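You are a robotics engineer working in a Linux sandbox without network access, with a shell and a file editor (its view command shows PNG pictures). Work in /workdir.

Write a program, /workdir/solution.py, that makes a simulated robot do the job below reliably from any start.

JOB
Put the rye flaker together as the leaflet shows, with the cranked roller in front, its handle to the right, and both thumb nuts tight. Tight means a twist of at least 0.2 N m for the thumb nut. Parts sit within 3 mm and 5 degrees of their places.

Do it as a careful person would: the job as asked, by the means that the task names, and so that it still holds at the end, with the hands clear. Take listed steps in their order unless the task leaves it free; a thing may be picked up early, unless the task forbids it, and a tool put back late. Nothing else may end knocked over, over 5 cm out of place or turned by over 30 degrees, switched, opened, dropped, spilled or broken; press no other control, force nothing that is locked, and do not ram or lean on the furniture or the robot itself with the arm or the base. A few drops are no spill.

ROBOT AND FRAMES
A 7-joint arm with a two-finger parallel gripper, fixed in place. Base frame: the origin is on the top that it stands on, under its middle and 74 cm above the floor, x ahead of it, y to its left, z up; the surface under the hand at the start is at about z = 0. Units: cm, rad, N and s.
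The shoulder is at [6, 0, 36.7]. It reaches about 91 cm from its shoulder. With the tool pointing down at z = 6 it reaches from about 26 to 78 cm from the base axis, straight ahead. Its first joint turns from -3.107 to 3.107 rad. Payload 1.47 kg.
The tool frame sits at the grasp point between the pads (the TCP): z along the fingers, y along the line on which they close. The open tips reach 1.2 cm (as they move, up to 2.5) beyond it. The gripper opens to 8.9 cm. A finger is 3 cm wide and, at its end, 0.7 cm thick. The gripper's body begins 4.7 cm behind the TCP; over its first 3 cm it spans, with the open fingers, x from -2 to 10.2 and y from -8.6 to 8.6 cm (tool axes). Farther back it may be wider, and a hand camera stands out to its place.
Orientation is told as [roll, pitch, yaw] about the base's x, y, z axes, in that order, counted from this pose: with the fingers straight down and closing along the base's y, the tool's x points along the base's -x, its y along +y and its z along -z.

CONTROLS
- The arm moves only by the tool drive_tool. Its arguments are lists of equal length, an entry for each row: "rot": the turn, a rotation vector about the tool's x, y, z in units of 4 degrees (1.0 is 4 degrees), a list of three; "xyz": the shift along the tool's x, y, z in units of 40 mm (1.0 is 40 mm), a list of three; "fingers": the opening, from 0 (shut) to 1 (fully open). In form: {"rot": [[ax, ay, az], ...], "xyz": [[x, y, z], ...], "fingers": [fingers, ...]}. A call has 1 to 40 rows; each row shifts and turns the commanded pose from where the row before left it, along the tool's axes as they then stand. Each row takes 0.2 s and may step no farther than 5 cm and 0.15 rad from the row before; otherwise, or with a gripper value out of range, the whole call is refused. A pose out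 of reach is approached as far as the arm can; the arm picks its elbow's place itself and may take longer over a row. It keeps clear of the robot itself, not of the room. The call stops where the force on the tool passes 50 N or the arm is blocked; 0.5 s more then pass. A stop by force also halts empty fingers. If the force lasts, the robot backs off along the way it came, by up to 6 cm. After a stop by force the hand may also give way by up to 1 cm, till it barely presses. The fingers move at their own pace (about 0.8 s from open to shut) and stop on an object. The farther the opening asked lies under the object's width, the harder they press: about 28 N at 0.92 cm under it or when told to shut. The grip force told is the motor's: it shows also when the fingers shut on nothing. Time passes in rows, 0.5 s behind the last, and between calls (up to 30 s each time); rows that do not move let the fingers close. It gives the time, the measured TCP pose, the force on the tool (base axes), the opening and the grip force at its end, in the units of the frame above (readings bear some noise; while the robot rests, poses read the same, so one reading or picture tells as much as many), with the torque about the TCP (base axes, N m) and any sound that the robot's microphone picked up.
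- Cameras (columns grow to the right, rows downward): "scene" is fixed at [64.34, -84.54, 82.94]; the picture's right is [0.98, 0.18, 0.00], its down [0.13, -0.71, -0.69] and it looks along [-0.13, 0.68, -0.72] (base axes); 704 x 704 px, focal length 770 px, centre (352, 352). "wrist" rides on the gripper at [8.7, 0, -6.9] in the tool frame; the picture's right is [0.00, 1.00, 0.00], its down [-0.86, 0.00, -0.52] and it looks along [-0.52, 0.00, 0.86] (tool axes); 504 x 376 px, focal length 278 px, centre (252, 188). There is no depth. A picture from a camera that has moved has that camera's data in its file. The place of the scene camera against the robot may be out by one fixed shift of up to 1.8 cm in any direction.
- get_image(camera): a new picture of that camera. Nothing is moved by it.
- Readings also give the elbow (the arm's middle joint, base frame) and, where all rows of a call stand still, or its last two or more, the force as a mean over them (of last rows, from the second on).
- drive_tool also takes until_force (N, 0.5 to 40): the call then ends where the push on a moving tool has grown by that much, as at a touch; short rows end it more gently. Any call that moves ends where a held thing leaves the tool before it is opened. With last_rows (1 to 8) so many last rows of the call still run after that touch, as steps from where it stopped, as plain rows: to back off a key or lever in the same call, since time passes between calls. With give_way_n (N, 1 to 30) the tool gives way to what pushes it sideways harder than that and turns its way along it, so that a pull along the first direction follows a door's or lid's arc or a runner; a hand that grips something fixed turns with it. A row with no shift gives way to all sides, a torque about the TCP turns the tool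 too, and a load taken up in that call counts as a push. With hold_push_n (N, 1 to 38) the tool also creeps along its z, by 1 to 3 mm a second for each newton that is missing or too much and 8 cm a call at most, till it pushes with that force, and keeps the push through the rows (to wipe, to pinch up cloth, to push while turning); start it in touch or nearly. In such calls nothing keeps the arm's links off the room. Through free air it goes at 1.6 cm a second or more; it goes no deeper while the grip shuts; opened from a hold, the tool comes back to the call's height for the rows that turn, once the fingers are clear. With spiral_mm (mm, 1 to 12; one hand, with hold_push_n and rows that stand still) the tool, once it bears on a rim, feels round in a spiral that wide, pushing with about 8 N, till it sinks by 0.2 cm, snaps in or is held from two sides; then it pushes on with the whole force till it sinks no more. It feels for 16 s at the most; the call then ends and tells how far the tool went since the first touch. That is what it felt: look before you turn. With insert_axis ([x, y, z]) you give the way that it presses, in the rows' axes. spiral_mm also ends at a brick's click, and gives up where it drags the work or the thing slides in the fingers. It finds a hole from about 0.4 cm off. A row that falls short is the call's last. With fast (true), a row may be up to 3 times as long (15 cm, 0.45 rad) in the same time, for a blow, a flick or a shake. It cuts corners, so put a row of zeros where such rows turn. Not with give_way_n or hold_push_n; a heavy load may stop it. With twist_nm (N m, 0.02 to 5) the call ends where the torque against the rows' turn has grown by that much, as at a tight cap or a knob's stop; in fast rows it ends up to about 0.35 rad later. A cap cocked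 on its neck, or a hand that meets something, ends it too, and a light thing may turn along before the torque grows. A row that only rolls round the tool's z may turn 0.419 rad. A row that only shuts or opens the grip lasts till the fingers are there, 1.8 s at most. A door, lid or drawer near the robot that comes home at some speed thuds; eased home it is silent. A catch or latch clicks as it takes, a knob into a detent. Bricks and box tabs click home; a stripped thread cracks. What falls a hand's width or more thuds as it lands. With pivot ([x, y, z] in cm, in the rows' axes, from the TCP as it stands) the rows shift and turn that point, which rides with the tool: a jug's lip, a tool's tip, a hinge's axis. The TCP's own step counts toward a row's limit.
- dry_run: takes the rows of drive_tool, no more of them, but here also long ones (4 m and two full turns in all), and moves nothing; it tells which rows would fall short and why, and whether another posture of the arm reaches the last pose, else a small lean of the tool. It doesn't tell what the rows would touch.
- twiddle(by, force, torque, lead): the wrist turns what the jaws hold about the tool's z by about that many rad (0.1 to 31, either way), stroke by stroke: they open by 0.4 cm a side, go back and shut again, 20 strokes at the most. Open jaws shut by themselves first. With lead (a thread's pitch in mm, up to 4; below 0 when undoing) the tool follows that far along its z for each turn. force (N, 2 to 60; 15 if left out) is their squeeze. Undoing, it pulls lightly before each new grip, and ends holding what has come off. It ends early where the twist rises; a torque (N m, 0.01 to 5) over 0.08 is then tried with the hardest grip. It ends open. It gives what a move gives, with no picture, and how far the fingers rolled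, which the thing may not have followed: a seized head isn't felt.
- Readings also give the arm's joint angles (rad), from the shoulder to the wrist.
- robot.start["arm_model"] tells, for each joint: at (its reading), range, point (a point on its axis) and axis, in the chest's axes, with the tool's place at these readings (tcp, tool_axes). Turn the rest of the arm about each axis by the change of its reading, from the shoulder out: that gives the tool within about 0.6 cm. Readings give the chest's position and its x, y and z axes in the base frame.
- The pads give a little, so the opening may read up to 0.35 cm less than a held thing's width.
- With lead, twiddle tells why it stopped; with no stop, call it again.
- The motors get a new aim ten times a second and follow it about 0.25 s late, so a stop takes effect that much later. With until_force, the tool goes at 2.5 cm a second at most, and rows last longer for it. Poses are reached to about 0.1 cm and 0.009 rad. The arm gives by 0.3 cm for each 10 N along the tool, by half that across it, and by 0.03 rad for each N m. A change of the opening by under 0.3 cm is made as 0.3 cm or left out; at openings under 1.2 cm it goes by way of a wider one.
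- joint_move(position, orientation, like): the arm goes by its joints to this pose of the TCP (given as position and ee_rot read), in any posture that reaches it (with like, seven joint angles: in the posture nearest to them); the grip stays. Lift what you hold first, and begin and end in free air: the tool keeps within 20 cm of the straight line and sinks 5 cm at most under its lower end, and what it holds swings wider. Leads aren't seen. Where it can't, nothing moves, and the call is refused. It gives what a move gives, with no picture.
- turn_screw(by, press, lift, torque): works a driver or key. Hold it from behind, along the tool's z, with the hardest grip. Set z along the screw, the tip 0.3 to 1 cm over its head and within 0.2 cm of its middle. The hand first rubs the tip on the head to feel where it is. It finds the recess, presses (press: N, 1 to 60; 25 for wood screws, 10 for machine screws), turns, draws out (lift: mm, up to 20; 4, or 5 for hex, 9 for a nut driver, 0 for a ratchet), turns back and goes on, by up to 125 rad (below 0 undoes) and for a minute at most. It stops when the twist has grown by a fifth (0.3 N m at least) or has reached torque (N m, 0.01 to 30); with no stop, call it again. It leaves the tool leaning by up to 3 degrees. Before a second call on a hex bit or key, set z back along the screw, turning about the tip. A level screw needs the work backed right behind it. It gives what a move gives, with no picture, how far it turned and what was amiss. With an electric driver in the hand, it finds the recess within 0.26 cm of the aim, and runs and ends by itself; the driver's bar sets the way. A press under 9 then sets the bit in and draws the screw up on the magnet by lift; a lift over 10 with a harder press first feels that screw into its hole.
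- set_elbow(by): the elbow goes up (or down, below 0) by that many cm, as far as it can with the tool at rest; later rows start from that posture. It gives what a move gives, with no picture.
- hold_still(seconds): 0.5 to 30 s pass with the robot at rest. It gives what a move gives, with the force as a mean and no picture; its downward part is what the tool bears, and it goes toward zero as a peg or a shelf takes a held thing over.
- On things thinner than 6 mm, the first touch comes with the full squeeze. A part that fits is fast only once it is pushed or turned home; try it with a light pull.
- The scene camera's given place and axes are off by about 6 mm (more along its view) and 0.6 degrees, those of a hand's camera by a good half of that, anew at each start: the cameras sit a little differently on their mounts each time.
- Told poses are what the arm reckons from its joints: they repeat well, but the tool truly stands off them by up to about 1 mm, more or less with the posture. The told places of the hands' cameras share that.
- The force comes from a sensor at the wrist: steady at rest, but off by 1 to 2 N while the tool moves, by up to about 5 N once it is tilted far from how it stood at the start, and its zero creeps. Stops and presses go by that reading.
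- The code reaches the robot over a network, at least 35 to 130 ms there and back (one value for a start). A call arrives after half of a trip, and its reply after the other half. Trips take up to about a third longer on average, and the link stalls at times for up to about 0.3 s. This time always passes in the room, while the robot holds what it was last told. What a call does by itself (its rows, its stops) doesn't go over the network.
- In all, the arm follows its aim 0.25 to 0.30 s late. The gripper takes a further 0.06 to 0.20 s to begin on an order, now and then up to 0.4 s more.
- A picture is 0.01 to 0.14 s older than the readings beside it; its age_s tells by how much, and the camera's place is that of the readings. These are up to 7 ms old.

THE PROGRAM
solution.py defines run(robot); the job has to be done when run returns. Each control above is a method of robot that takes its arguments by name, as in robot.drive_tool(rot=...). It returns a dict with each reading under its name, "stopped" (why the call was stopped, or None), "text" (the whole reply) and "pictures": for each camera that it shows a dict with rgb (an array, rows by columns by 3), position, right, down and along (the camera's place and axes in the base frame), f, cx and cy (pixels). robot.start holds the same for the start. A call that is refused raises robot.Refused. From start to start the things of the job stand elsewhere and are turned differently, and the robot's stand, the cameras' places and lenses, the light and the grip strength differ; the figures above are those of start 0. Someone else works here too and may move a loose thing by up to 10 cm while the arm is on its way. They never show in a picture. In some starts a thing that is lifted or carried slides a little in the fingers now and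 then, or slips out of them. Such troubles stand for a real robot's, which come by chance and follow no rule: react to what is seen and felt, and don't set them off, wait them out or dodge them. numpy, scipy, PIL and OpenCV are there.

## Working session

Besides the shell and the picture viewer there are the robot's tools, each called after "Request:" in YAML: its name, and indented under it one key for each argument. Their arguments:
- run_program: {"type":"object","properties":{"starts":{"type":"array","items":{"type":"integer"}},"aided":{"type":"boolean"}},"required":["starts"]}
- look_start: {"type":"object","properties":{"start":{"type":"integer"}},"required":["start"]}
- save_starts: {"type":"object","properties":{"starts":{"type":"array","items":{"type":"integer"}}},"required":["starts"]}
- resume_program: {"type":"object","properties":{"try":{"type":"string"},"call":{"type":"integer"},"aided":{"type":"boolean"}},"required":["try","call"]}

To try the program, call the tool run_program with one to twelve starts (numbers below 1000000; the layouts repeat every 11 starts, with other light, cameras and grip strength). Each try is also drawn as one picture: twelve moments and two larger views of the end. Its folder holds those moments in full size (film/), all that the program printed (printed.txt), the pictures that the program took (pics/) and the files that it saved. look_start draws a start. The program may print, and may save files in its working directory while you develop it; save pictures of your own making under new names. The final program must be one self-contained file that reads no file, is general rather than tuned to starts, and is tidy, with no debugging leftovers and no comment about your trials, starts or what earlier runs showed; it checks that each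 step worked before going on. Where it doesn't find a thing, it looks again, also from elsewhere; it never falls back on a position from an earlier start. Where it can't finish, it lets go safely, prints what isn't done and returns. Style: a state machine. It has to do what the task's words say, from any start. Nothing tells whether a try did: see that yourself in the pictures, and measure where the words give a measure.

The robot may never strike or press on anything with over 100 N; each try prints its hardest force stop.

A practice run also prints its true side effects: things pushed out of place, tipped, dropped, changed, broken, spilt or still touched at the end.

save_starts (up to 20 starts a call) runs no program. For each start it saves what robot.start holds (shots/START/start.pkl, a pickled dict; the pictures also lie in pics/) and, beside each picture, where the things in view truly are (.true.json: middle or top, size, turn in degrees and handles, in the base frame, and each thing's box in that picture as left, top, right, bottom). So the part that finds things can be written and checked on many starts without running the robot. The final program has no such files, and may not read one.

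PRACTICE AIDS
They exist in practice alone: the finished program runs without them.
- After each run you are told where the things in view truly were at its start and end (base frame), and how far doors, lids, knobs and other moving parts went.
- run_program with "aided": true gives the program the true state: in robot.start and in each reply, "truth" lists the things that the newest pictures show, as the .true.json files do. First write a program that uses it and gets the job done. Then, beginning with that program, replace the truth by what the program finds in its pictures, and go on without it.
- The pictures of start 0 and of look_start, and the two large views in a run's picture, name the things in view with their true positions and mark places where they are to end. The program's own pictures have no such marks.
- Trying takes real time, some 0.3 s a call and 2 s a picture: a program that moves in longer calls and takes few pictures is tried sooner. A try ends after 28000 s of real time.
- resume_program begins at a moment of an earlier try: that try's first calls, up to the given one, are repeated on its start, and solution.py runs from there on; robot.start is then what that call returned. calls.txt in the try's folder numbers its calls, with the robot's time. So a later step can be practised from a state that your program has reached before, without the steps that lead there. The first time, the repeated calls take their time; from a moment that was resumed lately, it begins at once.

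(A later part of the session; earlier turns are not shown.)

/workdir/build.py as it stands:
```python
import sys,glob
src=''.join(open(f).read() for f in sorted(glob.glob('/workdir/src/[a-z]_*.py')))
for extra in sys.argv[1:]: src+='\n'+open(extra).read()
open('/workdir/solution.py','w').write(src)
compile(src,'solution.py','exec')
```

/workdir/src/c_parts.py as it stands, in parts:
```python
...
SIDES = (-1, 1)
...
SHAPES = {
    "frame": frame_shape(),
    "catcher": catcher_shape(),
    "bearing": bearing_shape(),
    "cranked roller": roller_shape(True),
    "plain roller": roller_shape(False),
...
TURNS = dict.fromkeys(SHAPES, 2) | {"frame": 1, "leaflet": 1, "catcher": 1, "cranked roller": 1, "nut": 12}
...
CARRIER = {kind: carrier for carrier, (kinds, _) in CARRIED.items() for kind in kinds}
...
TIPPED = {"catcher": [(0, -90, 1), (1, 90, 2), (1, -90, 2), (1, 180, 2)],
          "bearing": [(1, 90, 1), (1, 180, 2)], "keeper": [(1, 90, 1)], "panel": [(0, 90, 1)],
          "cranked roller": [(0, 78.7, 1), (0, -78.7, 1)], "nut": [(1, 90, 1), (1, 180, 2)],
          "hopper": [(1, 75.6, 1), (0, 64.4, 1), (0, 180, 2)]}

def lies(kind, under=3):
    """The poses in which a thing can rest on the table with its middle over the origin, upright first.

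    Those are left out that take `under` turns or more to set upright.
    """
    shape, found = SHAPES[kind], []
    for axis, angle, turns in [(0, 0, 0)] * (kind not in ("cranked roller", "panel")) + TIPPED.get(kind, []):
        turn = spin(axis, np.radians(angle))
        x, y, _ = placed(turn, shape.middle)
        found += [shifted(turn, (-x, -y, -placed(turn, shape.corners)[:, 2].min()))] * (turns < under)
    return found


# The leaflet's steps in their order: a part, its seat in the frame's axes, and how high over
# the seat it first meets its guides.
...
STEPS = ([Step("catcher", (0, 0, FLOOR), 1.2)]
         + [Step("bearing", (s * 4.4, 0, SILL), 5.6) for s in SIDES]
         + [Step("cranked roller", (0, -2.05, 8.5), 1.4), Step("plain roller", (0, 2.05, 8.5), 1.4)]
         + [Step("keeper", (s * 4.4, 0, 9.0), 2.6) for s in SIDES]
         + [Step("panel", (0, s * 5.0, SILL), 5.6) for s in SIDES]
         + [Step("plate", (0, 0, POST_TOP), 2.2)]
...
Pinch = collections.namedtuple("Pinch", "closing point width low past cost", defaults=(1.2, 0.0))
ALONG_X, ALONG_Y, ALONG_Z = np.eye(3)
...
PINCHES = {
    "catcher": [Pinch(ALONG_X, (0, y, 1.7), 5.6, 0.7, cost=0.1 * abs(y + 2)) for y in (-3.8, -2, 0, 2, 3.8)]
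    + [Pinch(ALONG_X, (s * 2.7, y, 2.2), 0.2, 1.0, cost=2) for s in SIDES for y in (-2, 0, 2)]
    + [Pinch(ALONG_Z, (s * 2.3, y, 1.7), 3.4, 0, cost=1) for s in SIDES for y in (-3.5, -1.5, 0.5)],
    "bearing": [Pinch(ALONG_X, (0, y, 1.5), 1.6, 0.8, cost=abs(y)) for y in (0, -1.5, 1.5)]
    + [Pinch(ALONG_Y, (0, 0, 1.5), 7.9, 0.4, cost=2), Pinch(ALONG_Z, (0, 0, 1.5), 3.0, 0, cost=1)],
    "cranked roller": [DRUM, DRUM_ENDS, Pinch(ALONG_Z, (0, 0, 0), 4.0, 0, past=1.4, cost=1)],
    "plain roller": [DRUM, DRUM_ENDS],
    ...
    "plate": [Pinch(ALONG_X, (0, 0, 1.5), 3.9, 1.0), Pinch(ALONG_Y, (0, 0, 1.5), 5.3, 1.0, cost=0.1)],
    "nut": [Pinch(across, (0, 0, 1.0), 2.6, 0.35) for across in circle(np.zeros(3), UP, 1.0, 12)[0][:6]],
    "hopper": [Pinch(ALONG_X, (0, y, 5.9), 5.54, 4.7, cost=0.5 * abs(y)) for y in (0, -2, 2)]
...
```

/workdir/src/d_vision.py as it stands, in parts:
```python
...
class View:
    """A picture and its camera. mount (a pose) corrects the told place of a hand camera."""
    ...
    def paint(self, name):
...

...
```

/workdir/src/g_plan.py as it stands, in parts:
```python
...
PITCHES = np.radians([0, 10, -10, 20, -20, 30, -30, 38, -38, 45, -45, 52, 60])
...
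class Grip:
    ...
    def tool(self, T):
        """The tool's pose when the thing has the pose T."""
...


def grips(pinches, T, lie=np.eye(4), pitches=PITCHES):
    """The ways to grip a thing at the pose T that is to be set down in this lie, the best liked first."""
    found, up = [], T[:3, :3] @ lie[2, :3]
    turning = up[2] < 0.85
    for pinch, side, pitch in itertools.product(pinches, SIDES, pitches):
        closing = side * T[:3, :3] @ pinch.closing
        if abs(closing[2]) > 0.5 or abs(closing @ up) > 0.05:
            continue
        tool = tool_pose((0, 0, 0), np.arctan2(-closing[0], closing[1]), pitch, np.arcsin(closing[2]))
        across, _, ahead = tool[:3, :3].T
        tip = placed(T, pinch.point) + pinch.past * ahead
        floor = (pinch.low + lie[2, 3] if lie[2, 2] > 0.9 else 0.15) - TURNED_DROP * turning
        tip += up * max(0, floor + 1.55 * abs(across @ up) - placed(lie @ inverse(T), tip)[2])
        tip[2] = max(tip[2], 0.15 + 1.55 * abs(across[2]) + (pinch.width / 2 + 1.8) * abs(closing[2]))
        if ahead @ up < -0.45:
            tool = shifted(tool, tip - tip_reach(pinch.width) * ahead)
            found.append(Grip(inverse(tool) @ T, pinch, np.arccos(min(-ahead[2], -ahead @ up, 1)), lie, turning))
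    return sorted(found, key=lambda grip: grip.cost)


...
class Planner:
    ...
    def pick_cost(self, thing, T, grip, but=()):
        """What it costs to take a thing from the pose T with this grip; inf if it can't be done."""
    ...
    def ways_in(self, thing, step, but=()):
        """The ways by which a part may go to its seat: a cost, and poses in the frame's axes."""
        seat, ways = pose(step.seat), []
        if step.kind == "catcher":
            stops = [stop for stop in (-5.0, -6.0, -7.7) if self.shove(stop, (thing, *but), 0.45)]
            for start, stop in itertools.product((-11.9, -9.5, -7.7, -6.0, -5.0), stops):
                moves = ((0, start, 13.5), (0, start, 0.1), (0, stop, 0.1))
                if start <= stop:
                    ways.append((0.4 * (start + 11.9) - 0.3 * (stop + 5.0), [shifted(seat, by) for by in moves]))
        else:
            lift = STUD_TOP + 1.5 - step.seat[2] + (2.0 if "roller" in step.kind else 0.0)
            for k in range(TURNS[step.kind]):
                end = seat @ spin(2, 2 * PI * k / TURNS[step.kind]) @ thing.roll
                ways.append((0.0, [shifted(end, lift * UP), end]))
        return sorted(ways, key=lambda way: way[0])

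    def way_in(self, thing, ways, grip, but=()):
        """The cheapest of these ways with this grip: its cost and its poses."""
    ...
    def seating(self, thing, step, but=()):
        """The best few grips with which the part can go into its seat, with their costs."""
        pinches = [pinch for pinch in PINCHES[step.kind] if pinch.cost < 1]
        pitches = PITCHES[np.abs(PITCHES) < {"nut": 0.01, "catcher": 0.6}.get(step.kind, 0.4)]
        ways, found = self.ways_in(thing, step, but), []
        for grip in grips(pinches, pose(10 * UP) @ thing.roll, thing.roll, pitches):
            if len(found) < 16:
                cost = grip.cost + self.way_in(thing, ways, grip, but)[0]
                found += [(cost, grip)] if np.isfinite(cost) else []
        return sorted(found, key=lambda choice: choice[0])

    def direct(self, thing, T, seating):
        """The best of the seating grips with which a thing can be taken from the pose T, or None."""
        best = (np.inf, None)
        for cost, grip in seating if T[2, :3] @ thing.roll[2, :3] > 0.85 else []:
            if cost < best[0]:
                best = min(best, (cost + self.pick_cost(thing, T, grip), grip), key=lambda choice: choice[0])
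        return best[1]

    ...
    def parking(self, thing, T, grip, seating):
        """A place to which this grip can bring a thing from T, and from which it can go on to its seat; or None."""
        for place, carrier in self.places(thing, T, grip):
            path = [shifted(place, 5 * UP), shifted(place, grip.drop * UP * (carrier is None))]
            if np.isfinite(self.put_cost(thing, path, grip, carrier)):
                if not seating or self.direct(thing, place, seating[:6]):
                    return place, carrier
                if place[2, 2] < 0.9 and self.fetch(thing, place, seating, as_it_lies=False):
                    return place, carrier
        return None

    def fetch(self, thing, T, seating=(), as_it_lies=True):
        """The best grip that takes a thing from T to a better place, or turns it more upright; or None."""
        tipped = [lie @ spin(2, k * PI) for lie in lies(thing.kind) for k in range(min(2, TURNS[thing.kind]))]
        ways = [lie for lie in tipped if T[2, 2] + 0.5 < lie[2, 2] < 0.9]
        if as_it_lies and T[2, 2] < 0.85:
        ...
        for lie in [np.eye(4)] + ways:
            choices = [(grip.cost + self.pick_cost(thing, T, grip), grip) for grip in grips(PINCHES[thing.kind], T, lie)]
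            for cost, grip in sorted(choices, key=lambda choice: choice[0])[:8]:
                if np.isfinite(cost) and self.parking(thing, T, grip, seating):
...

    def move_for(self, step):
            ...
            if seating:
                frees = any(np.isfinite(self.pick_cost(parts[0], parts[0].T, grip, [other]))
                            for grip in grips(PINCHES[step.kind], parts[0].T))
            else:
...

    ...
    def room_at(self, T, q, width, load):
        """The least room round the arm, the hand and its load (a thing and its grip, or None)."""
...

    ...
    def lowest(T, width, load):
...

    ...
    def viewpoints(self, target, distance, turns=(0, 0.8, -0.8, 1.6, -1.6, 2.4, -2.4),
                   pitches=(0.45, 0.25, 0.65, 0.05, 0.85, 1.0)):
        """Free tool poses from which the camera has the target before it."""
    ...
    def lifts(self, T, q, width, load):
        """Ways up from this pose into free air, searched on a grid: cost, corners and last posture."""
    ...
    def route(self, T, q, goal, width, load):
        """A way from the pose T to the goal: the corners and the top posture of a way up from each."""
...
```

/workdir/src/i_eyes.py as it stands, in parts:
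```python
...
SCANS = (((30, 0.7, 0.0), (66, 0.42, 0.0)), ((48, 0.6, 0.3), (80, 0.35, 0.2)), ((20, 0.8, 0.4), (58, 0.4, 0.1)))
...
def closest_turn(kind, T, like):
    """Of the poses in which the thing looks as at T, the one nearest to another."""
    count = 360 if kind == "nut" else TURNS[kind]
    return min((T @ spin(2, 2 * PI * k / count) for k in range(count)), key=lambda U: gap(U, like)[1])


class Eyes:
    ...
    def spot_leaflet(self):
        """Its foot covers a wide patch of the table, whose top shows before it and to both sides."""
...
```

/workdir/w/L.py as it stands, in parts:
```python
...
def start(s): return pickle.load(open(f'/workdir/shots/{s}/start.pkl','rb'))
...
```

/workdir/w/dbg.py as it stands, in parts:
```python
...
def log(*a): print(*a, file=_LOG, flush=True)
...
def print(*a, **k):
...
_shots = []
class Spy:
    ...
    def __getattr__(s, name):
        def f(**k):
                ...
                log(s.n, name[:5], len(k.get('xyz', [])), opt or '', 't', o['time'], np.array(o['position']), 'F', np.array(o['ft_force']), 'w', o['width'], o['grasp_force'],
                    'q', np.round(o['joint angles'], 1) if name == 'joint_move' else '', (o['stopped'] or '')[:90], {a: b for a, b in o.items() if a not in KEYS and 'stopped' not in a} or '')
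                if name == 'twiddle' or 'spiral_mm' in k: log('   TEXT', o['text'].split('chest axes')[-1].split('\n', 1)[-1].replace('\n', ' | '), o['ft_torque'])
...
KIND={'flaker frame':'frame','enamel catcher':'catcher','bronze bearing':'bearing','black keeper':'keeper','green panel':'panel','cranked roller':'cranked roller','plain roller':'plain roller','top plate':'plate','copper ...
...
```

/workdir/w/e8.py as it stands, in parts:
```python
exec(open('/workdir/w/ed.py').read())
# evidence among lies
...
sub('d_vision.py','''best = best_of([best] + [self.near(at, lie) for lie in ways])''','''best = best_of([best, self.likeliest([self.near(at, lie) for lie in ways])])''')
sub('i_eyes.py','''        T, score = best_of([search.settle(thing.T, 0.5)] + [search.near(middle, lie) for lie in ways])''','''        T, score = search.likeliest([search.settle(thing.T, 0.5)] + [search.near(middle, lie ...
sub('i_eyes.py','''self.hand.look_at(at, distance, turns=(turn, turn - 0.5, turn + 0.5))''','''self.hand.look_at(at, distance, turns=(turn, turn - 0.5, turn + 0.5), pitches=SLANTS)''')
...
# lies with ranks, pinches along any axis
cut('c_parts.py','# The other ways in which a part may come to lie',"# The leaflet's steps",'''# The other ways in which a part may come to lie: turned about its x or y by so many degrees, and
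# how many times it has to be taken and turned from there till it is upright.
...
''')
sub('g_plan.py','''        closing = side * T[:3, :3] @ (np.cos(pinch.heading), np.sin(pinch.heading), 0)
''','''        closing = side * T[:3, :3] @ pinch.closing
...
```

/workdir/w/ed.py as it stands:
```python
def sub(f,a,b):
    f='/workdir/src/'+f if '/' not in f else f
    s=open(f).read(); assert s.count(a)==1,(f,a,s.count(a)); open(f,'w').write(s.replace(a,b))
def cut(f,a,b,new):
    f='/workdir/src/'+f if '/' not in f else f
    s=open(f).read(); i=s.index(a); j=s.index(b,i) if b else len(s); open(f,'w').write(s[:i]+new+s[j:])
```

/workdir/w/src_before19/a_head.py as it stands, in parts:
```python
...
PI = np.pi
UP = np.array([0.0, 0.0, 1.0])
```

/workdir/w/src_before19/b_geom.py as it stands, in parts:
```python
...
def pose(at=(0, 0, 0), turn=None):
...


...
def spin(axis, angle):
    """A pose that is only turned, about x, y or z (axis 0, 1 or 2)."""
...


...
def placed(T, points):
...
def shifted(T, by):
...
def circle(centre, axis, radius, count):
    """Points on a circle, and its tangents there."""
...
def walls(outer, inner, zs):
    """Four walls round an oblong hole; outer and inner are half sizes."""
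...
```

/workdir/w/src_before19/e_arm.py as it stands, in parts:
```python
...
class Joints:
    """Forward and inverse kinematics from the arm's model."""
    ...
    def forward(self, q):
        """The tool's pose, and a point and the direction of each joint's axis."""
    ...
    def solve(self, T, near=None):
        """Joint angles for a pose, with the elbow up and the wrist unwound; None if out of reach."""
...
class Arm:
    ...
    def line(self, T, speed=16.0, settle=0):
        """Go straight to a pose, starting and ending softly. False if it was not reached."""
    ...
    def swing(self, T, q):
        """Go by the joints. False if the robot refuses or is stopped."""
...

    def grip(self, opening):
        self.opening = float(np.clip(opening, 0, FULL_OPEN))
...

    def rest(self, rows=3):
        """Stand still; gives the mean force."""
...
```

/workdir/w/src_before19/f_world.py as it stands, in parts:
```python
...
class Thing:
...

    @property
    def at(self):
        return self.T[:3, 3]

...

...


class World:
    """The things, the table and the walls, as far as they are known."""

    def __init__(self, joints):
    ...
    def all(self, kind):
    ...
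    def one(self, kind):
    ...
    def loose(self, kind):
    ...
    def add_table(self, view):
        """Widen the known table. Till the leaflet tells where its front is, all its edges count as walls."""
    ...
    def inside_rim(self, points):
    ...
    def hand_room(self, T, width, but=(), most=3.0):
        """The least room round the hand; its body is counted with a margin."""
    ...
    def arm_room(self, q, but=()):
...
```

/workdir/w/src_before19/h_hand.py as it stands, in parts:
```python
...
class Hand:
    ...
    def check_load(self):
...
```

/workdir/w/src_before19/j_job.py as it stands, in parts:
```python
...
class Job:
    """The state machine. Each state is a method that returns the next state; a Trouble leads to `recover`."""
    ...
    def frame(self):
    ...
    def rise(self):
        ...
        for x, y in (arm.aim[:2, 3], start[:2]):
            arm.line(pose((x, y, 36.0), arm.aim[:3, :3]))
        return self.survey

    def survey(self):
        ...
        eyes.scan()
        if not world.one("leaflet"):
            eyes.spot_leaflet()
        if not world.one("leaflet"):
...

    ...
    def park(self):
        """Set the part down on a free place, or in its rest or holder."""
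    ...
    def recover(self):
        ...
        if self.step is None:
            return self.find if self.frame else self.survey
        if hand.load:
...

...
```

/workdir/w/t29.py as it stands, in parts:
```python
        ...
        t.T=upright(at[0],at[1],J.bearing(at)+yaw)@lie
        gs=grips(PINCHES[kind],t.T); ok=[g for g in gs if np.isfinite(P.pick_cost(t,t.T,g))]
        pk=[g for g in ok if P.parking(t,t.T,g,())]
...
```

```bash
cd /workdir && cat > w/e9.py <<'E'
exec(open('/workdir/w/ed.py').read())
cut('c_parts.py','def lies(kind, under=3):',"# The leaflet's steps",'''def resting(kind, turn):
    """The pose of a thing that rests on the table with this turn, its middle over the origin."""
    x, y, _ = placed(turn, SHAPES[kind].middle)
    return shifted(turn, (-x, -y, -placed(turn, SHAPES[kind].corners)[:, 2].min()))


def ranked_lies(kind):
    return [(turns, resting(kind, spin(axis, np.radians(angle))))
            for axis, angle, turns in [(0, 0, 0)] + TIPPED.get(kind, [])]


def lies(kind):
    """The ways in which a thing can lie on the bare table."""
    return [lie for _, lie in ranked_lies(kind)[kind in ("cranked roller", "panel"):]]


def better_lies(kind, T):
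    """The lies that are nearer to upright than the pose T is, and after them the one that it has."""
    ranked = ranked_lies(kind)
    ranked += [(turns, lie @ spin(2, PI)) for turns, lie in ranked if TURNS[kind] > 1 and abs(lie[2, 2]) < 0.9]
    rank, own = max(ranked, key=lambda way: way[1][2, :3] @ T[2, :3])
    return [lie for turns, lie in ranked if turns < rank] + [own]


def roll_of(kind, T):
    """How far a roller is turned about its axle: it is gripped and seated with its crank as it is."""
    return spin(0, np.arctan2(T[2, 1], T[2, 2]) * (CARRIER.get(kind) == "rest"))


''')
sub('c_parts.py''',''', Pinch(ALONG_Z, (0, 0, 0), 4.0, 0, past=1.4, cost=1)],''','],')
sub('c_parts.py','''[Pinch(across, (0, 0, 1.0), 2.6, 0.35) for across in circle(np.zeros(3), UP, 1.0, 12)[0][:6]]''','''[Pinch(placed(spin(2, k * PI / 6), ALONG_X), (0, 0, 1.0), 2.6, 0.35) for k in range(6)]''')
cut('f_world.py','''
    @property
    def roll(self):''','''

class World''','')
cut('g_plan.py','def grips(pinches','        if abs(closing[2])','''def grips(kind, T, lie, pitches=PITCHES, dearest=np.inf):
    """The ways to grip a thing at the pose T that is to be set down in this lie, the best liked first."""
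    found, up = [], T[:3, :3] @ lie[2, :3]
    turning = up[2] < 0.85
    for pinch, side, pitch in itertools.product([p for p in PINCHES[kind] if p.cost < dearest], SIDES, pitches):
        closing = side * T[:3, :3] @ roll_of(kind, T)[:3, :3].T @ pinch.closing
''')
sub('g_plan.py','''TURNS[step.kind]) @ thing.roll
''','''TURNS[step.kind]) @ roll_of(thing.kind, thing.T)
''')
cut('g_plan.py','''        pinches = [pinch for pinch in PINCHES[step.kind]''','''            if len(found) < 16''','''        pitches = PITCHES[np.abs(PITCHES) < {"nut": 0.01, "catcher": 0.6}.get(step.kind, 0.4)]
        lie = resting(thing.kind, roll_of(thing.kind, thing.T))
        ways, found = self.ways_in(thing, step, but), []
        for grip in grips(thing.kind, shifted(lie, 10 * UP), lie, pitches, dearest=1):
''')
sub('g_plan.py','''        for cost, grip in seating if T[2, :3] @ thing.roll[2, :3] > 0.85 else []:
            if cost < best[0]:''','''        for cost, grip in seating:
            if cost < best[0] and T[2, :3] @ grip.lie[2, :3] > 0.85:''')
cut('g_plan.py','''        tipped = [lie @ spin(2, k * PI)''','''            for cost, grip in sorted(choices''','''        ways = better_lies(thing.kind, T)
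        for lie in ways if as_it_lies else ways[:-1]:
            choices = [(grip.cost + self.pick_cost(thing, T, grip), grip) for grip in grips(thing.kind, T, lie)]
''')
sub('g_plan.py','''                if place[2, 2] < 0.9 and self.fetch(thing, place, seating, as_it_lies=False):''','''                if self.fetch(thing, place, seating, as_it_lies=False):''')
sub('g_plan.py','''                frees = any(np.isfinite(self.pick_cost(parts[0], parts[0].T, grip, [other]))
                            for grip in grips(PINCHES[step.kind], parts[0].T))''','''                frees = any(np.isfinite(self.pick_cost(parts[0], parts[0].T, grip, [other]))
                            for lie in better_lies(step.kind, parts[0].T) for grip in grips(step.kind, parts[0].T, lie))''')
sub('i_eyes.py','''count = 360 if kind == "nut" else TURNS[kind]''','''count = 360 if kind == "nut" and abs(T[2, 2]) > 0.9 else min(TURNS[kind], 2)''')
E
python3 w/e9.py; sed -i 's/grips(PINCHES\[kind\],t.T)/grips(kind,t.T,better_lies(kind,t.T)[0])/' w/t29.py; (python3 w/t28.py 9 > w/o9.txt 2>&1 &) ; timeout 550 python3 w/t28.py 2 > w/o2.txt 2>&1; cat w/o9.txt w/o2.txt
```

```text
 9 catcher 1 r33 (park catc p45 w5.6) catc p0 w5.6 y-11.9,-6.0 12s | 
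 9 catcher 2 r31 (park catc p45 w3.4) (park catc p45 w5.6) catc p0 w5.6 y-11.9,-6.0 27s | 
 9 catcher 3 r46 (park catc p52 w3.4) (park catc p45 w5.6) NOROUTE catc p0 w5.6 y-11.9,-6.0 22s | 
 9 catcher 4 r40 (park catc p45 w5.6) (park catc p45 w5.6) catc p0 w5.6 y-11.9,-6.0 23s | 
 9 bearing 1 r20 (park bear p30 w7.9) bend2,3 bear p0 w1.6 1s | 
 9 bearing 2 r25 (park bear p0 w1.6) (park bear p38 w7.9) (park bear p38 w7.9) bear p0 w1.6 5s | 
 9 cranked roller 0 r61 cran p0 w3.0 1s | 
 9 cranked roller 1 r77 cranked roller FAIL 1s | 
 9 plain roller 0 r63 plai p0 w3.0 0s | 
 9 keeper 1 r22 (park keep p38 w7.9) keep p0 w1.6 1s | 
 9 panel 0 r50 (park pane p0 w5.6) (park pane p45 w7.9) pane p0 w0.4 6s | 
 9 nut 1 r61 (park nut p0 w2.6) (park nut p30 w2.6) nut p0 w2.6 5s | 
 9 nut 2 r66 (park nut p45 w2.6) (park nut p45 w2.6) nut p0 w2.6 6s | 
 9 hopper 1 r88 hopper FAIL 1s | 
 9 hopper 2 r82 hopper FAIL 3s | 
 9 hopper 3 r87 hopper FAIL 3s | 
 2 catcher 1 r42 (park catc p45 w5.6) NOROUTE catc p0 w5.6 y-6.0,-6.0 17s | 
 2 catcher 2 r51 (park catc p38 w3.4) (park catc p45 w5.6) NOROUTE catc p0 w5.6 y-6.0,-6.0 31s | 
 2 catcher 3 r42 (park catc p0 w3.4) NOROUTE (park catc p30 w3.4) (park catc p45 w5.6) NOROUTE catc p0 w5.6 y-6.0,-6.0 46s | 
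 2 catcher 4 r38 (park catc p45 w5.6) (park catc p45 w5.6) NOROUTE catc p0 w5.6 y-6.0,-6.0 35s | 
 2 bearing 1 r37 (park bear p38 w7.9) bear p0 w1.6 1s | 
 2 bearing 2 r43 (park bear p38 w7.9) (park bear p38 w7.9) bear p0 w1.6 3s | 
 2 cranked roller 0 r30 (park hopp p0 w5.5) cran p0 w4.0 8s | 
 2 cranked roller 1 r34 cran p0 w3.0 1s | 
 2 plain roller 0 r45 plai p0 w3.0 1s | 
 2 keeper 1 r71 (park keep p52 w7.9) keep p0 w1.6 1s | 
 2 panel 0 r68 (park pane p45 w7.9) pane p0 w0.4 2s | 
 2 nut 1 r21 (park nut p10 w2.6) bend2,3 (park nut p45 w2.6) bend3,2 nut p0 w2.6 4s | 
 2 nut 2 r28 (park nut p0 w2.6) bend2,3 (park nut p45 w2.6) (park nut p38 w2.6) nut p0 w2.6 7s | 
 2 hopper 1 r40 bend1,3 (park hopp p38 w0.1) hopp p0 w5.5 2s | 
 2 hopper 2 r43 (park hopp p30 w5.5) hopp p0 w5.5 6s | 
 2 hopper 3 r32 bend1,3 (park hopp p60 w5.5) bend2,3 bend3,2 (park hopp p30 w5.5) hopp p0 w5.5 6s | 
```

```bash
cd /workdir && cat > w/pickonly.py <<'E'


# dev harness: take each part, let it fall, find it, take it again; nothing is seated
import random
_todo = [k for k in KINDS]
_state = {'left': NDROPS}
def choose(self):
    if not _todo: return None
    self.step = next(s for s in STEPS if s.kind == _todo[0])
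    return self.plan if self.world.loose(self.step.kind) else self.give_up
def _next(self, ok):
    log('!! RESULT', _todo[0], 'ok' if ok else 'FAIL', 'left', _state['left']); _todo.pop(0); _state['left'] = NDROPS
_give_up = Job.give_up
def give_up(self):
    try: _give_up(self)
    except Exception as e: log('!! give_up raised', repr(e))
    self.hand.load = None
    if self.step is None: return None
    _next(self, False); return self.choose
def carry(self):
    hand, arm, P = self.hand, self.arm, self.planner
    if _state['left'] == 0:
        self.park(); _next(self, True); return self.choose
    _state['left'] -= 1; self.tries[self.step] = 0
    self.path = P.way_in(self.thing, P.ways_in(self.thing, self.step), self.grip)[1]
    r = self.path and P.route(arm.aim, arm.q, self.grip.tool(self.frame.T @ self.path[0]), arm.width, hand.load)
    if r:
        for T in r[0]: hand.line(T)
        if _state['left'] % 2 != NDROPS % 2 - 1 and ALONG:
            q = r[1] + random.uniform(0.2, 0.9) * (r[3] - r[1]); arm.swing(arm.joints.forward(q)[0], q)
    keep = arm.opening
    log('!! drop', self.thing.kind, arm.aim[:3, 3])
    arm.grip(arm.width + 0.5); arm.rest(2); arm.grip(keep); arm.rest(2); hand.check_load()
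    log('!! did not fall'); return self.carry
_find = Job.find
def find(self):
    n = len(_shots); r = _find(self)
    if self.step:
        seen = {}
        for p in _shots[n:]:
            for t in p['truth'] or []:
                if KIND.get(t['name']) == self.step.kind: seen[tuple(t['centre'])] = (t['size'], t['yaw'], t['tilt'], t['foot_top_z'])
        log('!! truth', n, len(_shots), seen, 'known', [(t.middle, round(t.T[2, 2], 2)) for t in self.world.all(self.step.kind)])
    return r
def _w(f):
    def g(self):
        self.state = f.__name__; return f(self)
    return g
Job.choose, Job.give_up, Job.carry, Job.find = choose, _w(give_up), _w(carry), find
World.missing = lambda self, m=World.missing: [k for k in m(self) if k in _todo or k not in KINDS]
E
echo "KINDS=['cranked roller','plain roller','panel','keeper','nut','hopper','plate']; NDROPS=3; ALONG=True" > w/kinds.py
python3 - <<'E'
s=open('/workdir/w/pickonly.py').read().replace("if _state['left'] % 2 != NDROPS % 2 - 1 and ALONG:","if _state['left'] == NDROPS - 2 and ALONG:")
open('/workdir/w/pickonly.py','w').write(s)
E
python3 build.py; awk 'length>120{print FILENAME": "FNR": "length}' src/*.py
```

```text
(no output)
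```

Request:
run_program:
  starts: [23]

```text
start 23: the program crashed; ended at 9 s after 10 calls; force stops 0; side effects: none; picture: runs/019_start23/film.png
truly, at the start (base frame, cm): flaker frame middle [46.4, -15.0, 6.9], turned 87.0 degrees; enamel catcher middle [81.6, -23.9, 1.7], turned 49.0 degrees; bronze bearing middle [64.4, -5.8, 1.5], turned -8.0 degrees; black keeper middle [52.9, -37.6, 1.3], turned -85.0 degrees; green panel middle [59.4, -25.5, 3.3], turned -180.0 degrees; bronze bearing middle [74.1, -7.5, 1.5], turned 2.0 degrees; black keeper middle [49.6, -1.4, 1.3], turned 121.0 degrees; green panel middle [59.5, -31.0, 3.3], turned -180.0 degrees; cranked roller middle [19.8, -27.6, 5.4], turned 173.0 degrees; plain roller middle [21.8, -35.6, 7.8], turned 173.0 degrees; top plate middle [23.7, -5.8, 1.1], turned -55.0 degrees; copper hopper middle [1.8, -25.0, 3.6], turned -24.0 degrees; thumb nut middle [40.6, -31.0, 0.8], turned 97.0 degrees; thumb nut middle [31.0, -17.6, 0.8], turned -21.0 degrees; panel holder middle [59.5, -28.2, 1.1], turned -180.0 degrees
truly, at the end (base frame, cm): flaker frame middle [46.4, -15.0, 6.9], turned 87.0 degrees; enamel catcher middle [81.6, -23.9, 1.7], turned 49.0 degrees; bronze bearing middle [64.4, -5.8, 1.5], turned -8.0 degrees; black keeper middle [52.9, -37.6, 1.3], turned -85.0 degrees; green panel middle [59.4, -25.5, 3.3], turned -180.0 degrees; bronze bearing middle [74.1, -7.5, 1.5], turned 2.0 degrees; black keeper middle [49.6, -1.4, 1.3], turned 121.0 degrees; green panel middle [59.5, -31.0, 3.3], turned -180.0 degrees; cranked roller middle [19.8, -27.6, 5.4], turned 173.0 degrees; plain roller middle [21.8, -35.6, 7.8], turned 173.0 degrees; top plate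 middle [23.7, -5.8, 1.1], turned -55.0 degrees; copper hopper middle [1.8, -25.0, 3.6], turned -24.0 degrees; thumb nut middle [40.6, -31.0, 0.8], turned 97.0 degrees; thumb nut middle [31.0, -17.6, 0.8], turned -21.0 degrees
Traceback (most recent call last):
  File "solution.py", line 2064, in run
    Job(robot).run()
    ~~~~~~~~~~~~~~^^
  File "solution.py", line 1778, in run
    state = state()
  File "solution.py", line 1810, in survey
    eyes.spot_leaflet()
    ~~~~~~~~~~~~~~~~~^^
  File "solution.py", line 1628, in spot_leaflet
    fits.append(search.settle(search.settle(T, 4.0)[0], 1.0))
                              ~~~~~~~~~~~~~^^^^^^^^
  File "solution.py", line 755, in settle
    T, edges = fit(self.shape, T, views, self.others, slack, play)
               ~~~^^^^^^^^^^^^^^^^^^^^^^^^^^^^^^^^^^^^^^^^^^^^^^^^
  File "solution.py", line 632, in fit
    total, mount = np.zeros(12), views[0].mount
                                 ~~~~~^^^
IndexError: list index out of range
```

```bash
cd /workdir && cat runs/019_start23/calls.txt; cat runs/019_start23/printed.txt | head -20; ls runs/019_start23 runs/019_start23/*; ls shots
```

```text
1 1.5 s drive_tool
2 2.3 s drive_tool
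3 3.1 s drive_tool
4 4.0 s drive_tool
5 4.9 s drive_tool
6 5.8 s drive_tool
7 6.7 s drive_tool
8 7.6 s drive_tool
9 8.4 s drive_tool
10 9.3 s drive_tool
Traceback (most recent call last):
  File "solution.py", line 2064, in run
    Job(robot).run()
    ~~~~~~~~~~~~~~^^
  File "solution.py", line 1778, in run
    state = state()
  File "solution.py", line 1810, in survey
    eyes.spot_leaflet()
    ~~~~~~~~~~~~~~~~~^^
  File "solution.py", line 1628, in spot_leaflet
    fits.append(search.settle(search.settle(T, 4.0)[0], 1.0))
                              ~~~~~~~~~~~~~^^^^^^^^
  File "solution.py", line 755, in settle
    T, edges = fit(self.shape, T, views, self.others, slack, play)
               ~~~^^^^^^^^^^^^^^^^^^^^^^^^^^^^^^^^^^^^^^^^^^^^^^^^
  File "solution.py", line 632, in fit
runs/019_start23/calls.txt
runs/019_start23/film.png
runs/019_start23/printed.txt
runs/019_start23/solution.py

runs/019_start23:
calls.txt
film
film.png
pics
printed.txt
solution.py

runs/019_start23/film:
00_0s.png
01_0s.png
02_0s.png
03_6s.png
04_6s.png
05_6s.png
06_6s.png
07_6s.png
08_6s.png
09_9s.png
10_9s.png
11_9s.png

runs/019_start23/pics:
000_scene.json
000_scene.png
000_wrist.json
000_wrist.png
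0
1
10
11
12
13
14
15
16
17
18
19
2
3
4
5
6
7
8
9
```

Request:
save_starts:
  starts: [23]

```text
shots/23: start.pkl, pics/000_scene.true.json, pics/000_wrist.true.json
```

View /workdir/runs/019_start23/pics/000_scene.png

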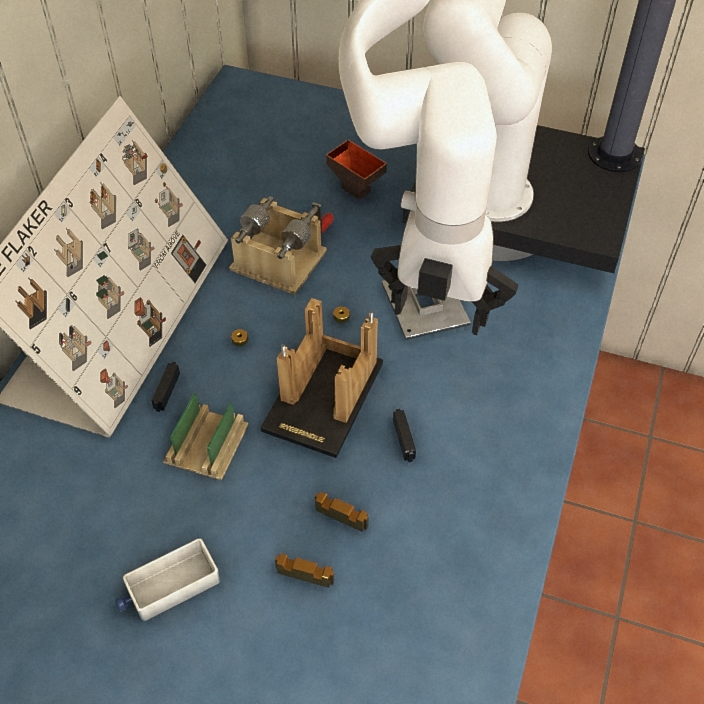

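```bash
cd /workdir && cat > w/t32.py <<'E'
exec(open('/workdir/w/L.py').read())
for s in map(int,sys.argv[1:]):
    st=start(s); J=Joints(st); W=World(J); v=View(st['pictures']['scene']); W.add_table(v)
    print(s,np.array(st['position']),np.array(st['ee_rot']),'table',W.table.min(0),W.table.max(0),len(W.table),'share %.2f'%v.paint('table').mean())
im=np.ascontiguousarray(v.rgb[:,:,::-1]).copy(); im[v.paint('table')]=(255,0,255); cv2.imwrite('/workdir/w/a.png',im)
E
python3 w/t32.py 1 12 23
```

```text
1 [ 40.26 -17.1   35.01] [-0. -0.  0.] table [-22.5 -58. ] [96.5 24.5] 11560 share 0.42
12 [ 44.51 -12.81  36.62] [0. 0. 0.] table [-21.5 -58.5] [102.5  24.5] 11002 share 0.38
23 [49.38  1.59 29.78] [ 0. -0. -0.] table [-22.5 -60.5] [101.5  23. ] 13038 share 0.43
```

```bash
cd /workdir && cat > w/t33.py <<'E'
exec(open('/workdir/w/L.py').read())
class R:
    def __init__(s,st): s.start=st
st=start(23); job=Job(R(st)); W=job.world; P=job.planner; arm=job.arm; J=arm.joints
W.add_table(View(st['pictures']['scene']))
cells = W.cells(radius=55.0)
cramped = np.maximum(18 - W.inside_rim(cells), 0) + np.maximum(38 - arm.joints.radius(cells.T), 0)
s = cells[np.argmin(np.linalg.norm(cells - arm.aim[:3, 3], axis=1) + 5 * cramped)]
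print(s,arm.q,J.low,J.high)
T=pose((s[0],s[1],36.),arm.aim[:3,:3]); q=J.solve(T,arm.q); print(q, J.solve(T))
print('room',P.room_at(T,arm.q,8.88,None),P.lowest(T,8.88,None),W.hand_room(T,8.88),W.arm_room(arm.q),W.walls.shape)
print([ (c,len(k)) for c,k,_ in P.lifts(T,arm.q,8.88,None)])
for radius, spacing, first in SCANS[0]:
  for a in np.arange(first - 2.8, 2.8, spacing):
    t=placed(spin(2, a), (radius, 0, 0)) + J.shoulder * (1, 1, 0)
    if W.inside_rim(t)>2:
        vs=list(itertools.islice(P.viewpoints(t,46.),3)); print(t,len(vs),[ (round(P.lowest(v,8.88,None),1), P.route(T,arm.q,v,8.88,None) is not None) for v in vs])
E
python3 w/t33.py
```

```text
[49.  2.  0.] [-1.53  0.7   1.79  2.17 -0.72  1.24 -2.54] [-2.97 -0.6  -2.97  0.75 -2.97 -1.58 -2.97] [2.97 1.98 2.97 3.08 2.97 3.03 2.97]
[-1.78  0.44  2.    2.09 -0.42  1.27 -2.75] [ 0.9  -0.22 -0.79  2.11 -0.17  1.19 -2.95]
room 3.0 34.83877774105669 3.0 13.83795359511355 (17, 3)
[(0.0, 1)]
[ -9.15 -25.9    0.  ] 3 [(np.float64(34.1), False), (np.float64(34.1), False), (np.float64(34.5), False)]
[ 11.1  -29.56   0.  ] 3 [(np.float64(34.1), False), (np.float64(34.1), False), (np.float64(34.1), False)]
[ 28.95 -19.33   0.  ] 3 [(np.float64(34.1), False), (np.float64(34.1), False), (np.float64(34.1), False)]
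[36.  0.  0.] 3 [(np.float64(34.1), False), (np.float64(34.1), False), (np.float64(34.1), False)]
[28.95 19.33  0.  ] 3 [(np.float64(32.6), False), (np.float64(29.5), False), (np.float64(34.1), False)]
[ 56.48 -42.52   0.  ] 3 [(np.float64(34.5), False), (np.float64(35.0), False), (np.float64(32.6), False)]
[ 69.43 -18.24   0.  ] 3 [(np.float64(34.5), False), (np.float64(35.0), False), (np.float64(32.6), False)]
[71.35  9.21  0.  ] 3 [(np.float64(34.5), False), (np.float64(32.6), False), (np.float64(29.5), False)]
```

Request:
save_starts:
  starts: [1000,1001,1002,1003,1004,1005,1006,1007,1008,1009,1010,1011,1012,1013,1014,1015,1016,1017,1018,1019]

```text
shots/1000: start.pkl, pics/000_scene.true.json, pics/000_wrist.true.json
shots/1001: start.pkl, pics/000_scene.true.json, pics/000_wrist.true.json
shots/1002: start.pkl, pics/000_scene.true.json, pics/000_wrist.true.json
shots/1003: start.pkl, pics/000_scene.true.json, pics/000_wrist.true.json
shots/1004: start.pkl, pics/000_scene.true.json, pics/000_wrist.true.json
shots/1005: start.pkl, pics/000_scene.true.json, pics/000_wrist.true.json
shots/1006: start.pkl, pics/000_scene.true.json, pics/000_wrist.true.json
shots/1007: start.pkl, pics/000_scene.true.json, pics/000_wrist.true.json
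shots/1008: start.pkl, pics/000_scene.true.json, pics/000_wrist.true.json
shots/1009: start.pkl, pics/000_scene.true.json, pics/000_wrist.true.json
shots/1010: start.pkl, pics/000_scene.true.json, pics/000_wrist.true.json
shots/1011: start.pkl, pics/000_scene.true.json, pics/000_wrist.true.json
shots/1012: start.pkl, pics/000_scene.true.json, pics/000_wrist.true.json
shots/1013: start.pkl, pics/000_scene.true.json, pics/000_wrist.true.json
shots/1014: start.pkl, pics/000_scene.true.json, pics/000_wrist.true.json
shots/1015: start.pkl, pics/000_scene.true.json, pics/000_wrist.true.json
shots/1016: start.pkl, pics/000_scene.true.json, pics/000_wrist.true.json
shots/1017: start.pkl, pics/000_scene.true.json, pics/000_wrist.true.json
shots/1018: start.pkl, pics/000_scene.true.json, pics/000_wrist.true.json
shots/1019: start.pkl, pics/000_scene.true.json, pics/000_wrist.true.json
```

Request:
save_starts:
  starts: [1020,1021,1022,1023,1024,1025,1026,1027,1028,1029,1030,1031,1032,1033,1034,1035,1036,1037,1038,1039]

```text
shots/1020: start.pkl, pics/000_scene.true.json, pics/000_wrist.true.json
shots/1021: start.pkl, pics/000_scene.true.json, pics/000_wrist.true.json
shots/1022: start.pkl, pics/000_scene.true.json, pics/000_wrist.true.json
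shots/1023: start.pkl, pics/000_scene.true.json, pics/000_wrist.true.json
shots/1024: start.pkl, pics/000_scene.true.json, pics/000_wrist.true.json
shots/1025: start.pkl, pics/000_scene.true.json, pics/000_wrist.true.json
shots/1026: start.pkl, pics/000_scene.true.json, pics/000_wrist.true.json
shots/1027: start.pkl, pics/000_scene.true.json, pics/000_wrist.true.json
shots/1028: start.pkl, pics/000_scene.true.json, pics/000_wrist.true.json
shots/1029: start.pkl, pics/000_scene.true.json, pics/000_wrist.true.json
shots/1030: start.pkl, pics/000_scene.true.json, pics/000_wrist.true.json
shots/1031: start.pkl, pics/000_scene.true.json, pics/000_wrist.true.json
shots/1032: start.pkl, pics/000_scene.true.json, pics/000_wrist.true.json
shots/1033: start.pkl, pics/000_scene.true.json, pics/000_wrist.true.json
shots/1034: start.pkl, pics/000_scene.true.json, pics/000_wrist.true.json
shots/1035: start.pkl, pics/000_scene.true.json, pics/000_wrist.true.json
shots/1036: start.pkl, pics/000_scene.true.json, pics/000_wrist.true.json
shots/1037: start.pkl, pics/000_scene.true.json, pics/000_wrist.true.json
shots/1038: start.pkl, pics/000_scene.true.json, pics/000_wrist.true.json
shots/1039: start.pkl, pics/000_scene.true.json, pics/000_wrist.true.json
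```

```bash
cd /workdir && cat > w/t34.py <<'E'
exec(open('/workdir/w/L.py').read())
for s in sorted(map(int,os.listdir('/workdir/shots')),key=lambda s:(s%11,s)):
    st=start(s); print(s%11,s,np.round(st['position']),np.round(st['joint angles'],1),np.round(st['elbow']),np.round(st['chest position'],1)[2],round(np.arctan2(st['chest axes'][0][1],st['chest axes'][0][0]),2), round(st['pictures']['wrist']['f']))
E
python3 w/t34.py
```

```text
0 0 [42. 33. 37.] [ 0.6  0.   0.1  1.9 -0.   1.2 -2.4] [11.  4. 66.] 36.7 0.0 278
0 11 [38. 17. 32.] [ 1.  -0.4 -0.5  2.4 -0.2  1.1 -2.5] [ 4. -8. 65.] 36.7 0.0 278
0 1001 [ 34. -26.  35.] [-0.9 -0.3  0.1  2.3  0.   1.2  2.4] [ 4.  3. 66.] 36.7 0.0 278
0 1012 [ 32. -31.  35.] [-1.  -0.2  0.1  2.2  0.   1.2  2.3] [ 5.  2. 66.] 36.7 0.0 278
0 1023 [ 39. -25.  36.] [-0.8 -0.2  0.1  2.2  0.   1.2  2.5] [ 6.  1. 66.] 36.7 0.0 278
0 1034 [ 28. -30.  33.] [-1.  -0.3  0.1  2.4  0.   1.1  2.2] [ 4.  5. 66.] 36.7 0.0 278
1 1 [ 40. -17.  35.] [-0.8 -0.3  0.3  2.3  0.1  1.2  2.6] [ 4.  4. 66.] 36.7 -0.0 278
1 12 [ 45. -13.  37.] [-1.8 -0.8  1.1  2.1  0.7  1.5  2.2] [15. 18. 59.] 36.7 -0.0 278
1 23 [49.  2. 30.] [-1.5  0.7  1.8  2.2 -0.7  1.2 -2.5] [ 12. -18.  60.] 36.7 -0.0 278
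1 1002 [ 32. -36.  30.] [-1.  -0.1  0.   2.2  0.   1.   2.2] [ 8. -3. 66.] 36.7 -0.0 278
1 1013 [ 27. -40.  34.] [-1.1 -0.1  0.   2.1  0.   1.1  2.1] [ 7. -2. 66.] 36.7 -0.0 278
1 1024 [ 44. -18.  34.] [-0.9 -0.2  0.4  2.2  0.1  1.1  2.6] [ 7.  2. 66.] 36.7 -0.0 278
1 1035 [ 44. -15.  33.] [-1.1 -0.3  0.7  2.3  0.2  1.1  2.6] [ 7.  5. 66.] 36.7 -0.0 278
2 2 [44. 13. 33.] [ 1.6 -0.7 -1.1  2.3 -0.6  1.3 -2.3] [ 12. -16.  61.] 36.7 0.0 278
2 13 [46. -4. 31.] [ 1.4  1.1 -1.9  2.2  1.   1.5  2.3] [14. 24. 52.] 36.7 0.0 278
2 1003 [ 39. -25.  30.] [-0.8 -0.1  0.1  2.3  0.   1.   2.5] [ 7. -0. 66.] 36.7 0.0 278
2 1014 [ 43. -23.  37.] [-0.7 -0.1  0.1  2.1  0.   1.2  2.6] [ 7. -0. 66.] 36.7 0.0 278
2 1025 [38.  9. 36.] [ 1.1 -0.7 -0.7  2.4 -0.4  1.3 -2.5] [  3. -15.  62.] 36.7 0.0 278
2 1036 [45.  9. 33.] [ 1.6 -0.7 -1.1  2.2 -0.6  1.3 -2.4] [ 11. -16.  61.] 36.7 0.0 278
3 3 [28. 40. 37.] [ 1.  -0.1  0.1  2.   0.   1.2 -2.1] [ 7.  3. 66.] 36.7 -0.0 278
3 14 [-1. 36. 33.] [ 1.6 -0.4  0.1  2.4  0.   1.1 -1.4] [ 6. -5. 66.] 36.7 -0.0 278
3 1004 [ 8. 38. 33.] [ 1.4 -0.3  0.1  2.3  0.   1.1 -1.7] [ 5. -3. 66.] 36.7 -0.0 278
3 1015 [41. 13. 36.] [ 1.2 -0.5 -0.8  2.3 -0.3  1.2 -2.5] [  6. -11.  64.] 36.7 -0.0 278
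3 1026 [42. 33. 36.] [ 0.6  0.   0.1  1.9 -0.   1.2 -2.4] [11.  4. 66.] 36.7 -0.0 278
3 1037 [17. 32. 34.] [ 1.1 -0.4  0.1  2.4  0.1  1.1 -2. ] [ 2. -7. 65.] 36.7 -0.0 278
4 4 [46. 27. 31.] [ 0.4  0.1  0.2  2.  -0.   1.1 -2.5] [12.  4. 66.] 36.7 0.0 278
4 15 [ 37. -23.  33.] [-0.9 -0.3  0.3  2.3  0.1  1.1  2.4] [ 5.  4. 66.] 36.7 0.0 278
4 1005 [41. 21. 35.] [ 0.9 -0.2 -0.3  2.2 -0.1  1.2 -2.5] [ 6. -2. 66.] 36.7 0.0 278
4 1016 [44. 30. 29.] [ 0.4  0.1  0.2  2.1 -0.   1.  -2.5] [13.  4. 65.] 36.7 0.0 278
4 1027 [45. -2. 36.] [ 1.4 -0.8 -1.1  2.2 -0.7  1.4 -2.6] [  6. -20.  59.] 36.7 0.0 278
4 1038 [30. 44. 27.] [ 1.   0.2  0.1  2.  -0.   1.  -2.1] [11.  8. 65.] 36.7 0.0 278
5 5 [ 50. -19.  29.] [-0.2  0.1 -0.2  2.1  0.   1.   2.7] [13. -3. 66.] 36.7 -0.0 278
5 16 [46. -3. 30.] [ 1.5  1.1 -1.9  2.2  1.   1.5  2.3] [14. 24. 53.] 36.7 -0.0 278
5 1006 [  4. -40.  32.] [-1.7 -0.2  0.1  2.3  0.   1.1  1.5] [ 7.  2. 66.] 36.7 0.0 278
5 1017 [ 19. -36.  36.] [-1.3 -0.3  0.1  2.3  0.   1.2  1.9] [ 6.  4. 66.] 36.7 0.0 278
5 1028 [ 15. -39.  33.] [-1.4 -0.2  0.1  2.3  0.   1.1  1.8] [ 6.  2. 66.] 36.7 -0.0 278
5 1039 [41. -3. 32.] [ 1.1 -0.7 -1.   2.4 -0.6  1.3 -2.7] [  1. -18.  60.] 36.7 -0.0 278
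6 6 [46. -0. 33.] [ 1.4 -0.7 -1.1  2.2 -0.6  1.3 -2.6] [  7. -17.  61.] 36.7 -0.0 278
6 17 [ 50. -18.  27.] [-0.3  0.1 -0.1  2.1  0.   0.9  2.8] [13. -3. 65.] 36.7 0.0 278
6 1007 [45. -9. 34.] [-1.8 -0.9  1.2  2.2  0.8  1.5  2.2] [15. 20. 57.] 36.7 -0.0 278
6 1018 [ 13. -42.  36.] [-1.5 -0.2  0.1  2.1  0.   1.2  1.7] [ 6. -0. 66.] 36.7 -0.0 278
6 1029 [ 39. -13.  36.] [-0.5 -0.4  0.1  2.4  0.   1.2  2.7] [-0.  4. 66.] 36.7 -0.0 278
7 7 [ 23. -28.  26.] [-1.1 -0.4  0.1  2.6  0.   0.9  2.1] [ 4.  6. 66.] 36.7 -0.0 278
7 18 [ 11. -39.  33.] [-1.5 -0.2  0.1  2.3  0.   1.1  1.7] [ 6.  2. 66.] 36.7 0.0 278
7 1008 [ 33. -39.  28.] [-0.9  0.1 -0.   2.1  0.   1.   2.2] [10. -6. 66.] 36.7 -0.0 278
7 1019 [ 15. -44.  34.] [-1.4 -0.1  0.   2.1  0.   1.1  1.8] [ 7. -3. 66.] 36.7 -0.0 278
7 1030 [46.  6. 34.] [ 1.5 -0.7 -1.1  2.2 -0.6  1.3 -2.5] [ 10. -17.  61.] 36.7 -0.0 278
8 8 [ 47. -15.  28.] [-0.5 -0.1  0.1  2.2  0.   1.   2.8] [ 9. -1. 66.] 36.7 -0.0 278
8 19 [ 13. -38.  33.] [-1.5 -0.3  0.1  2.3  0.   1.1  1.7] [ 6.  3. 66.] 36.7 0.0 278
8 1009 [ 44. -15.  33.] [-1.  -0.3  0.6  2.2  0.2  1.1  2.6] [ 7.  4. 66.] 36.7 -0.0 278
8 1020 [ 45. -10.  34.] [-1.8 -0.9  1.2  2.2  0.8  1.5  2.2] [15. 20. 57.] 36.7 -0.0 278
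8 1031 [ 11. -47.  27.] [-1.4  0.1 -0.1  2.1  0.   0.9  1.7] [ 7. -8. 65.] 36.7 0.0 278
9 9 [46. -8. 37.] [-1.7 -0.9  1.1  2.1  0.8  1.5  2.3] [14. 20. 57.] 36.7 0.0 278
9 1010 [37. 13. 37.] [ 1.2 -0.6 -0.6  2.3 -0.4  1.3 -2.4] [  4. -14.  63.] 36.7 0.0 278
9 1021 [ 40. -24.  34.] [-0.7 -0.2  0.1  2.2  0.   1.1  2.5] [ 6.  1. 66.] 36.7 0.0 278
9 1032 [45.  9. 29.] [ 1.6 -0.5 -1.2  2.3 -0.6  1.1 -2.5] [ 11. -14.  63.] 36.7 0.0 278
10 10 [21. 39. 27.] [ 1.1 -0.1  0.1  2.3  0.   0.9 -1.9] [ 7.  2. 66.] 36.7 0.0 278
10 1000 [20. 36. 33.] [ 1.1 -0.3  0.1  2.3  0.   1.1 -2. ] [ 4. -2. 66.] 36.7 0.0 278
10 1011 [23. 40. 30.] [ 1.  -0.1  0.1  2.2  0.   1.  -2. ] [ 7.  3. 66.] 36.7 0.0 278
10 1022 [ 43. -17.  34.] [-1.1 -0.3  0.6  2.2  0.2  1.1  2.6] [ 7.  4. 66.] 36.7 0.0 278
10 1033 [19. 31. 31.] [ 1.1 -0.4  0.1  2.5  0.1  1.1 -2. ] [ 2. -7. 65.] 36.7 0.0 278
```

```bash
cd /workdir && cat > w/e10.py <<'E'
exec(open('/workdir/w/ed.py').read())
sub('e_arm.py','''    def grip(self, opening):''','''    def unwind(self):
        """Turn the wrist to the middle of its range and bring the elbow up; the TCP stays in its place."""
        q = self.q * (1, 1, 1, 1, 1, 1, 0)
        self.swing(self.joints.forward(q)[0], q)
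        with contextlib.suppress(self.robot.Refused):
            self.reading = self.robot.set_elbow(by=20.0)
        self.aim = self.tool

    def grip(self, opening):''')
sub('j_job.py','''            arm.line(pose((x, y, 36.0), arm.aim[:3, :3]))
''','''            arm.line(pose((x, y, 36.0), arm.aim[:3, :3]))
        arm.unwind()
''')
sub('j_job.py','''return self.find if self.frame else self.survey''','''return self.find if self.frame else self.rise''')
sub('j_job.py','''        if not world.one("leaflet"):
            eyes.spot_leaflet()''','''        if eyes.views and not world.one("leaflet"):
            eyes.spot_leaflet()''')
E
python3 w/e10.py; sed -i "s/if name == 'joint_move' else ''/if name in ('joint_move', 'set_elbow') else ''/" w/dbg.py; python3 build.py w/dbg.py w/kinds.py w/pickonly.py
```

```text
(no output)
```

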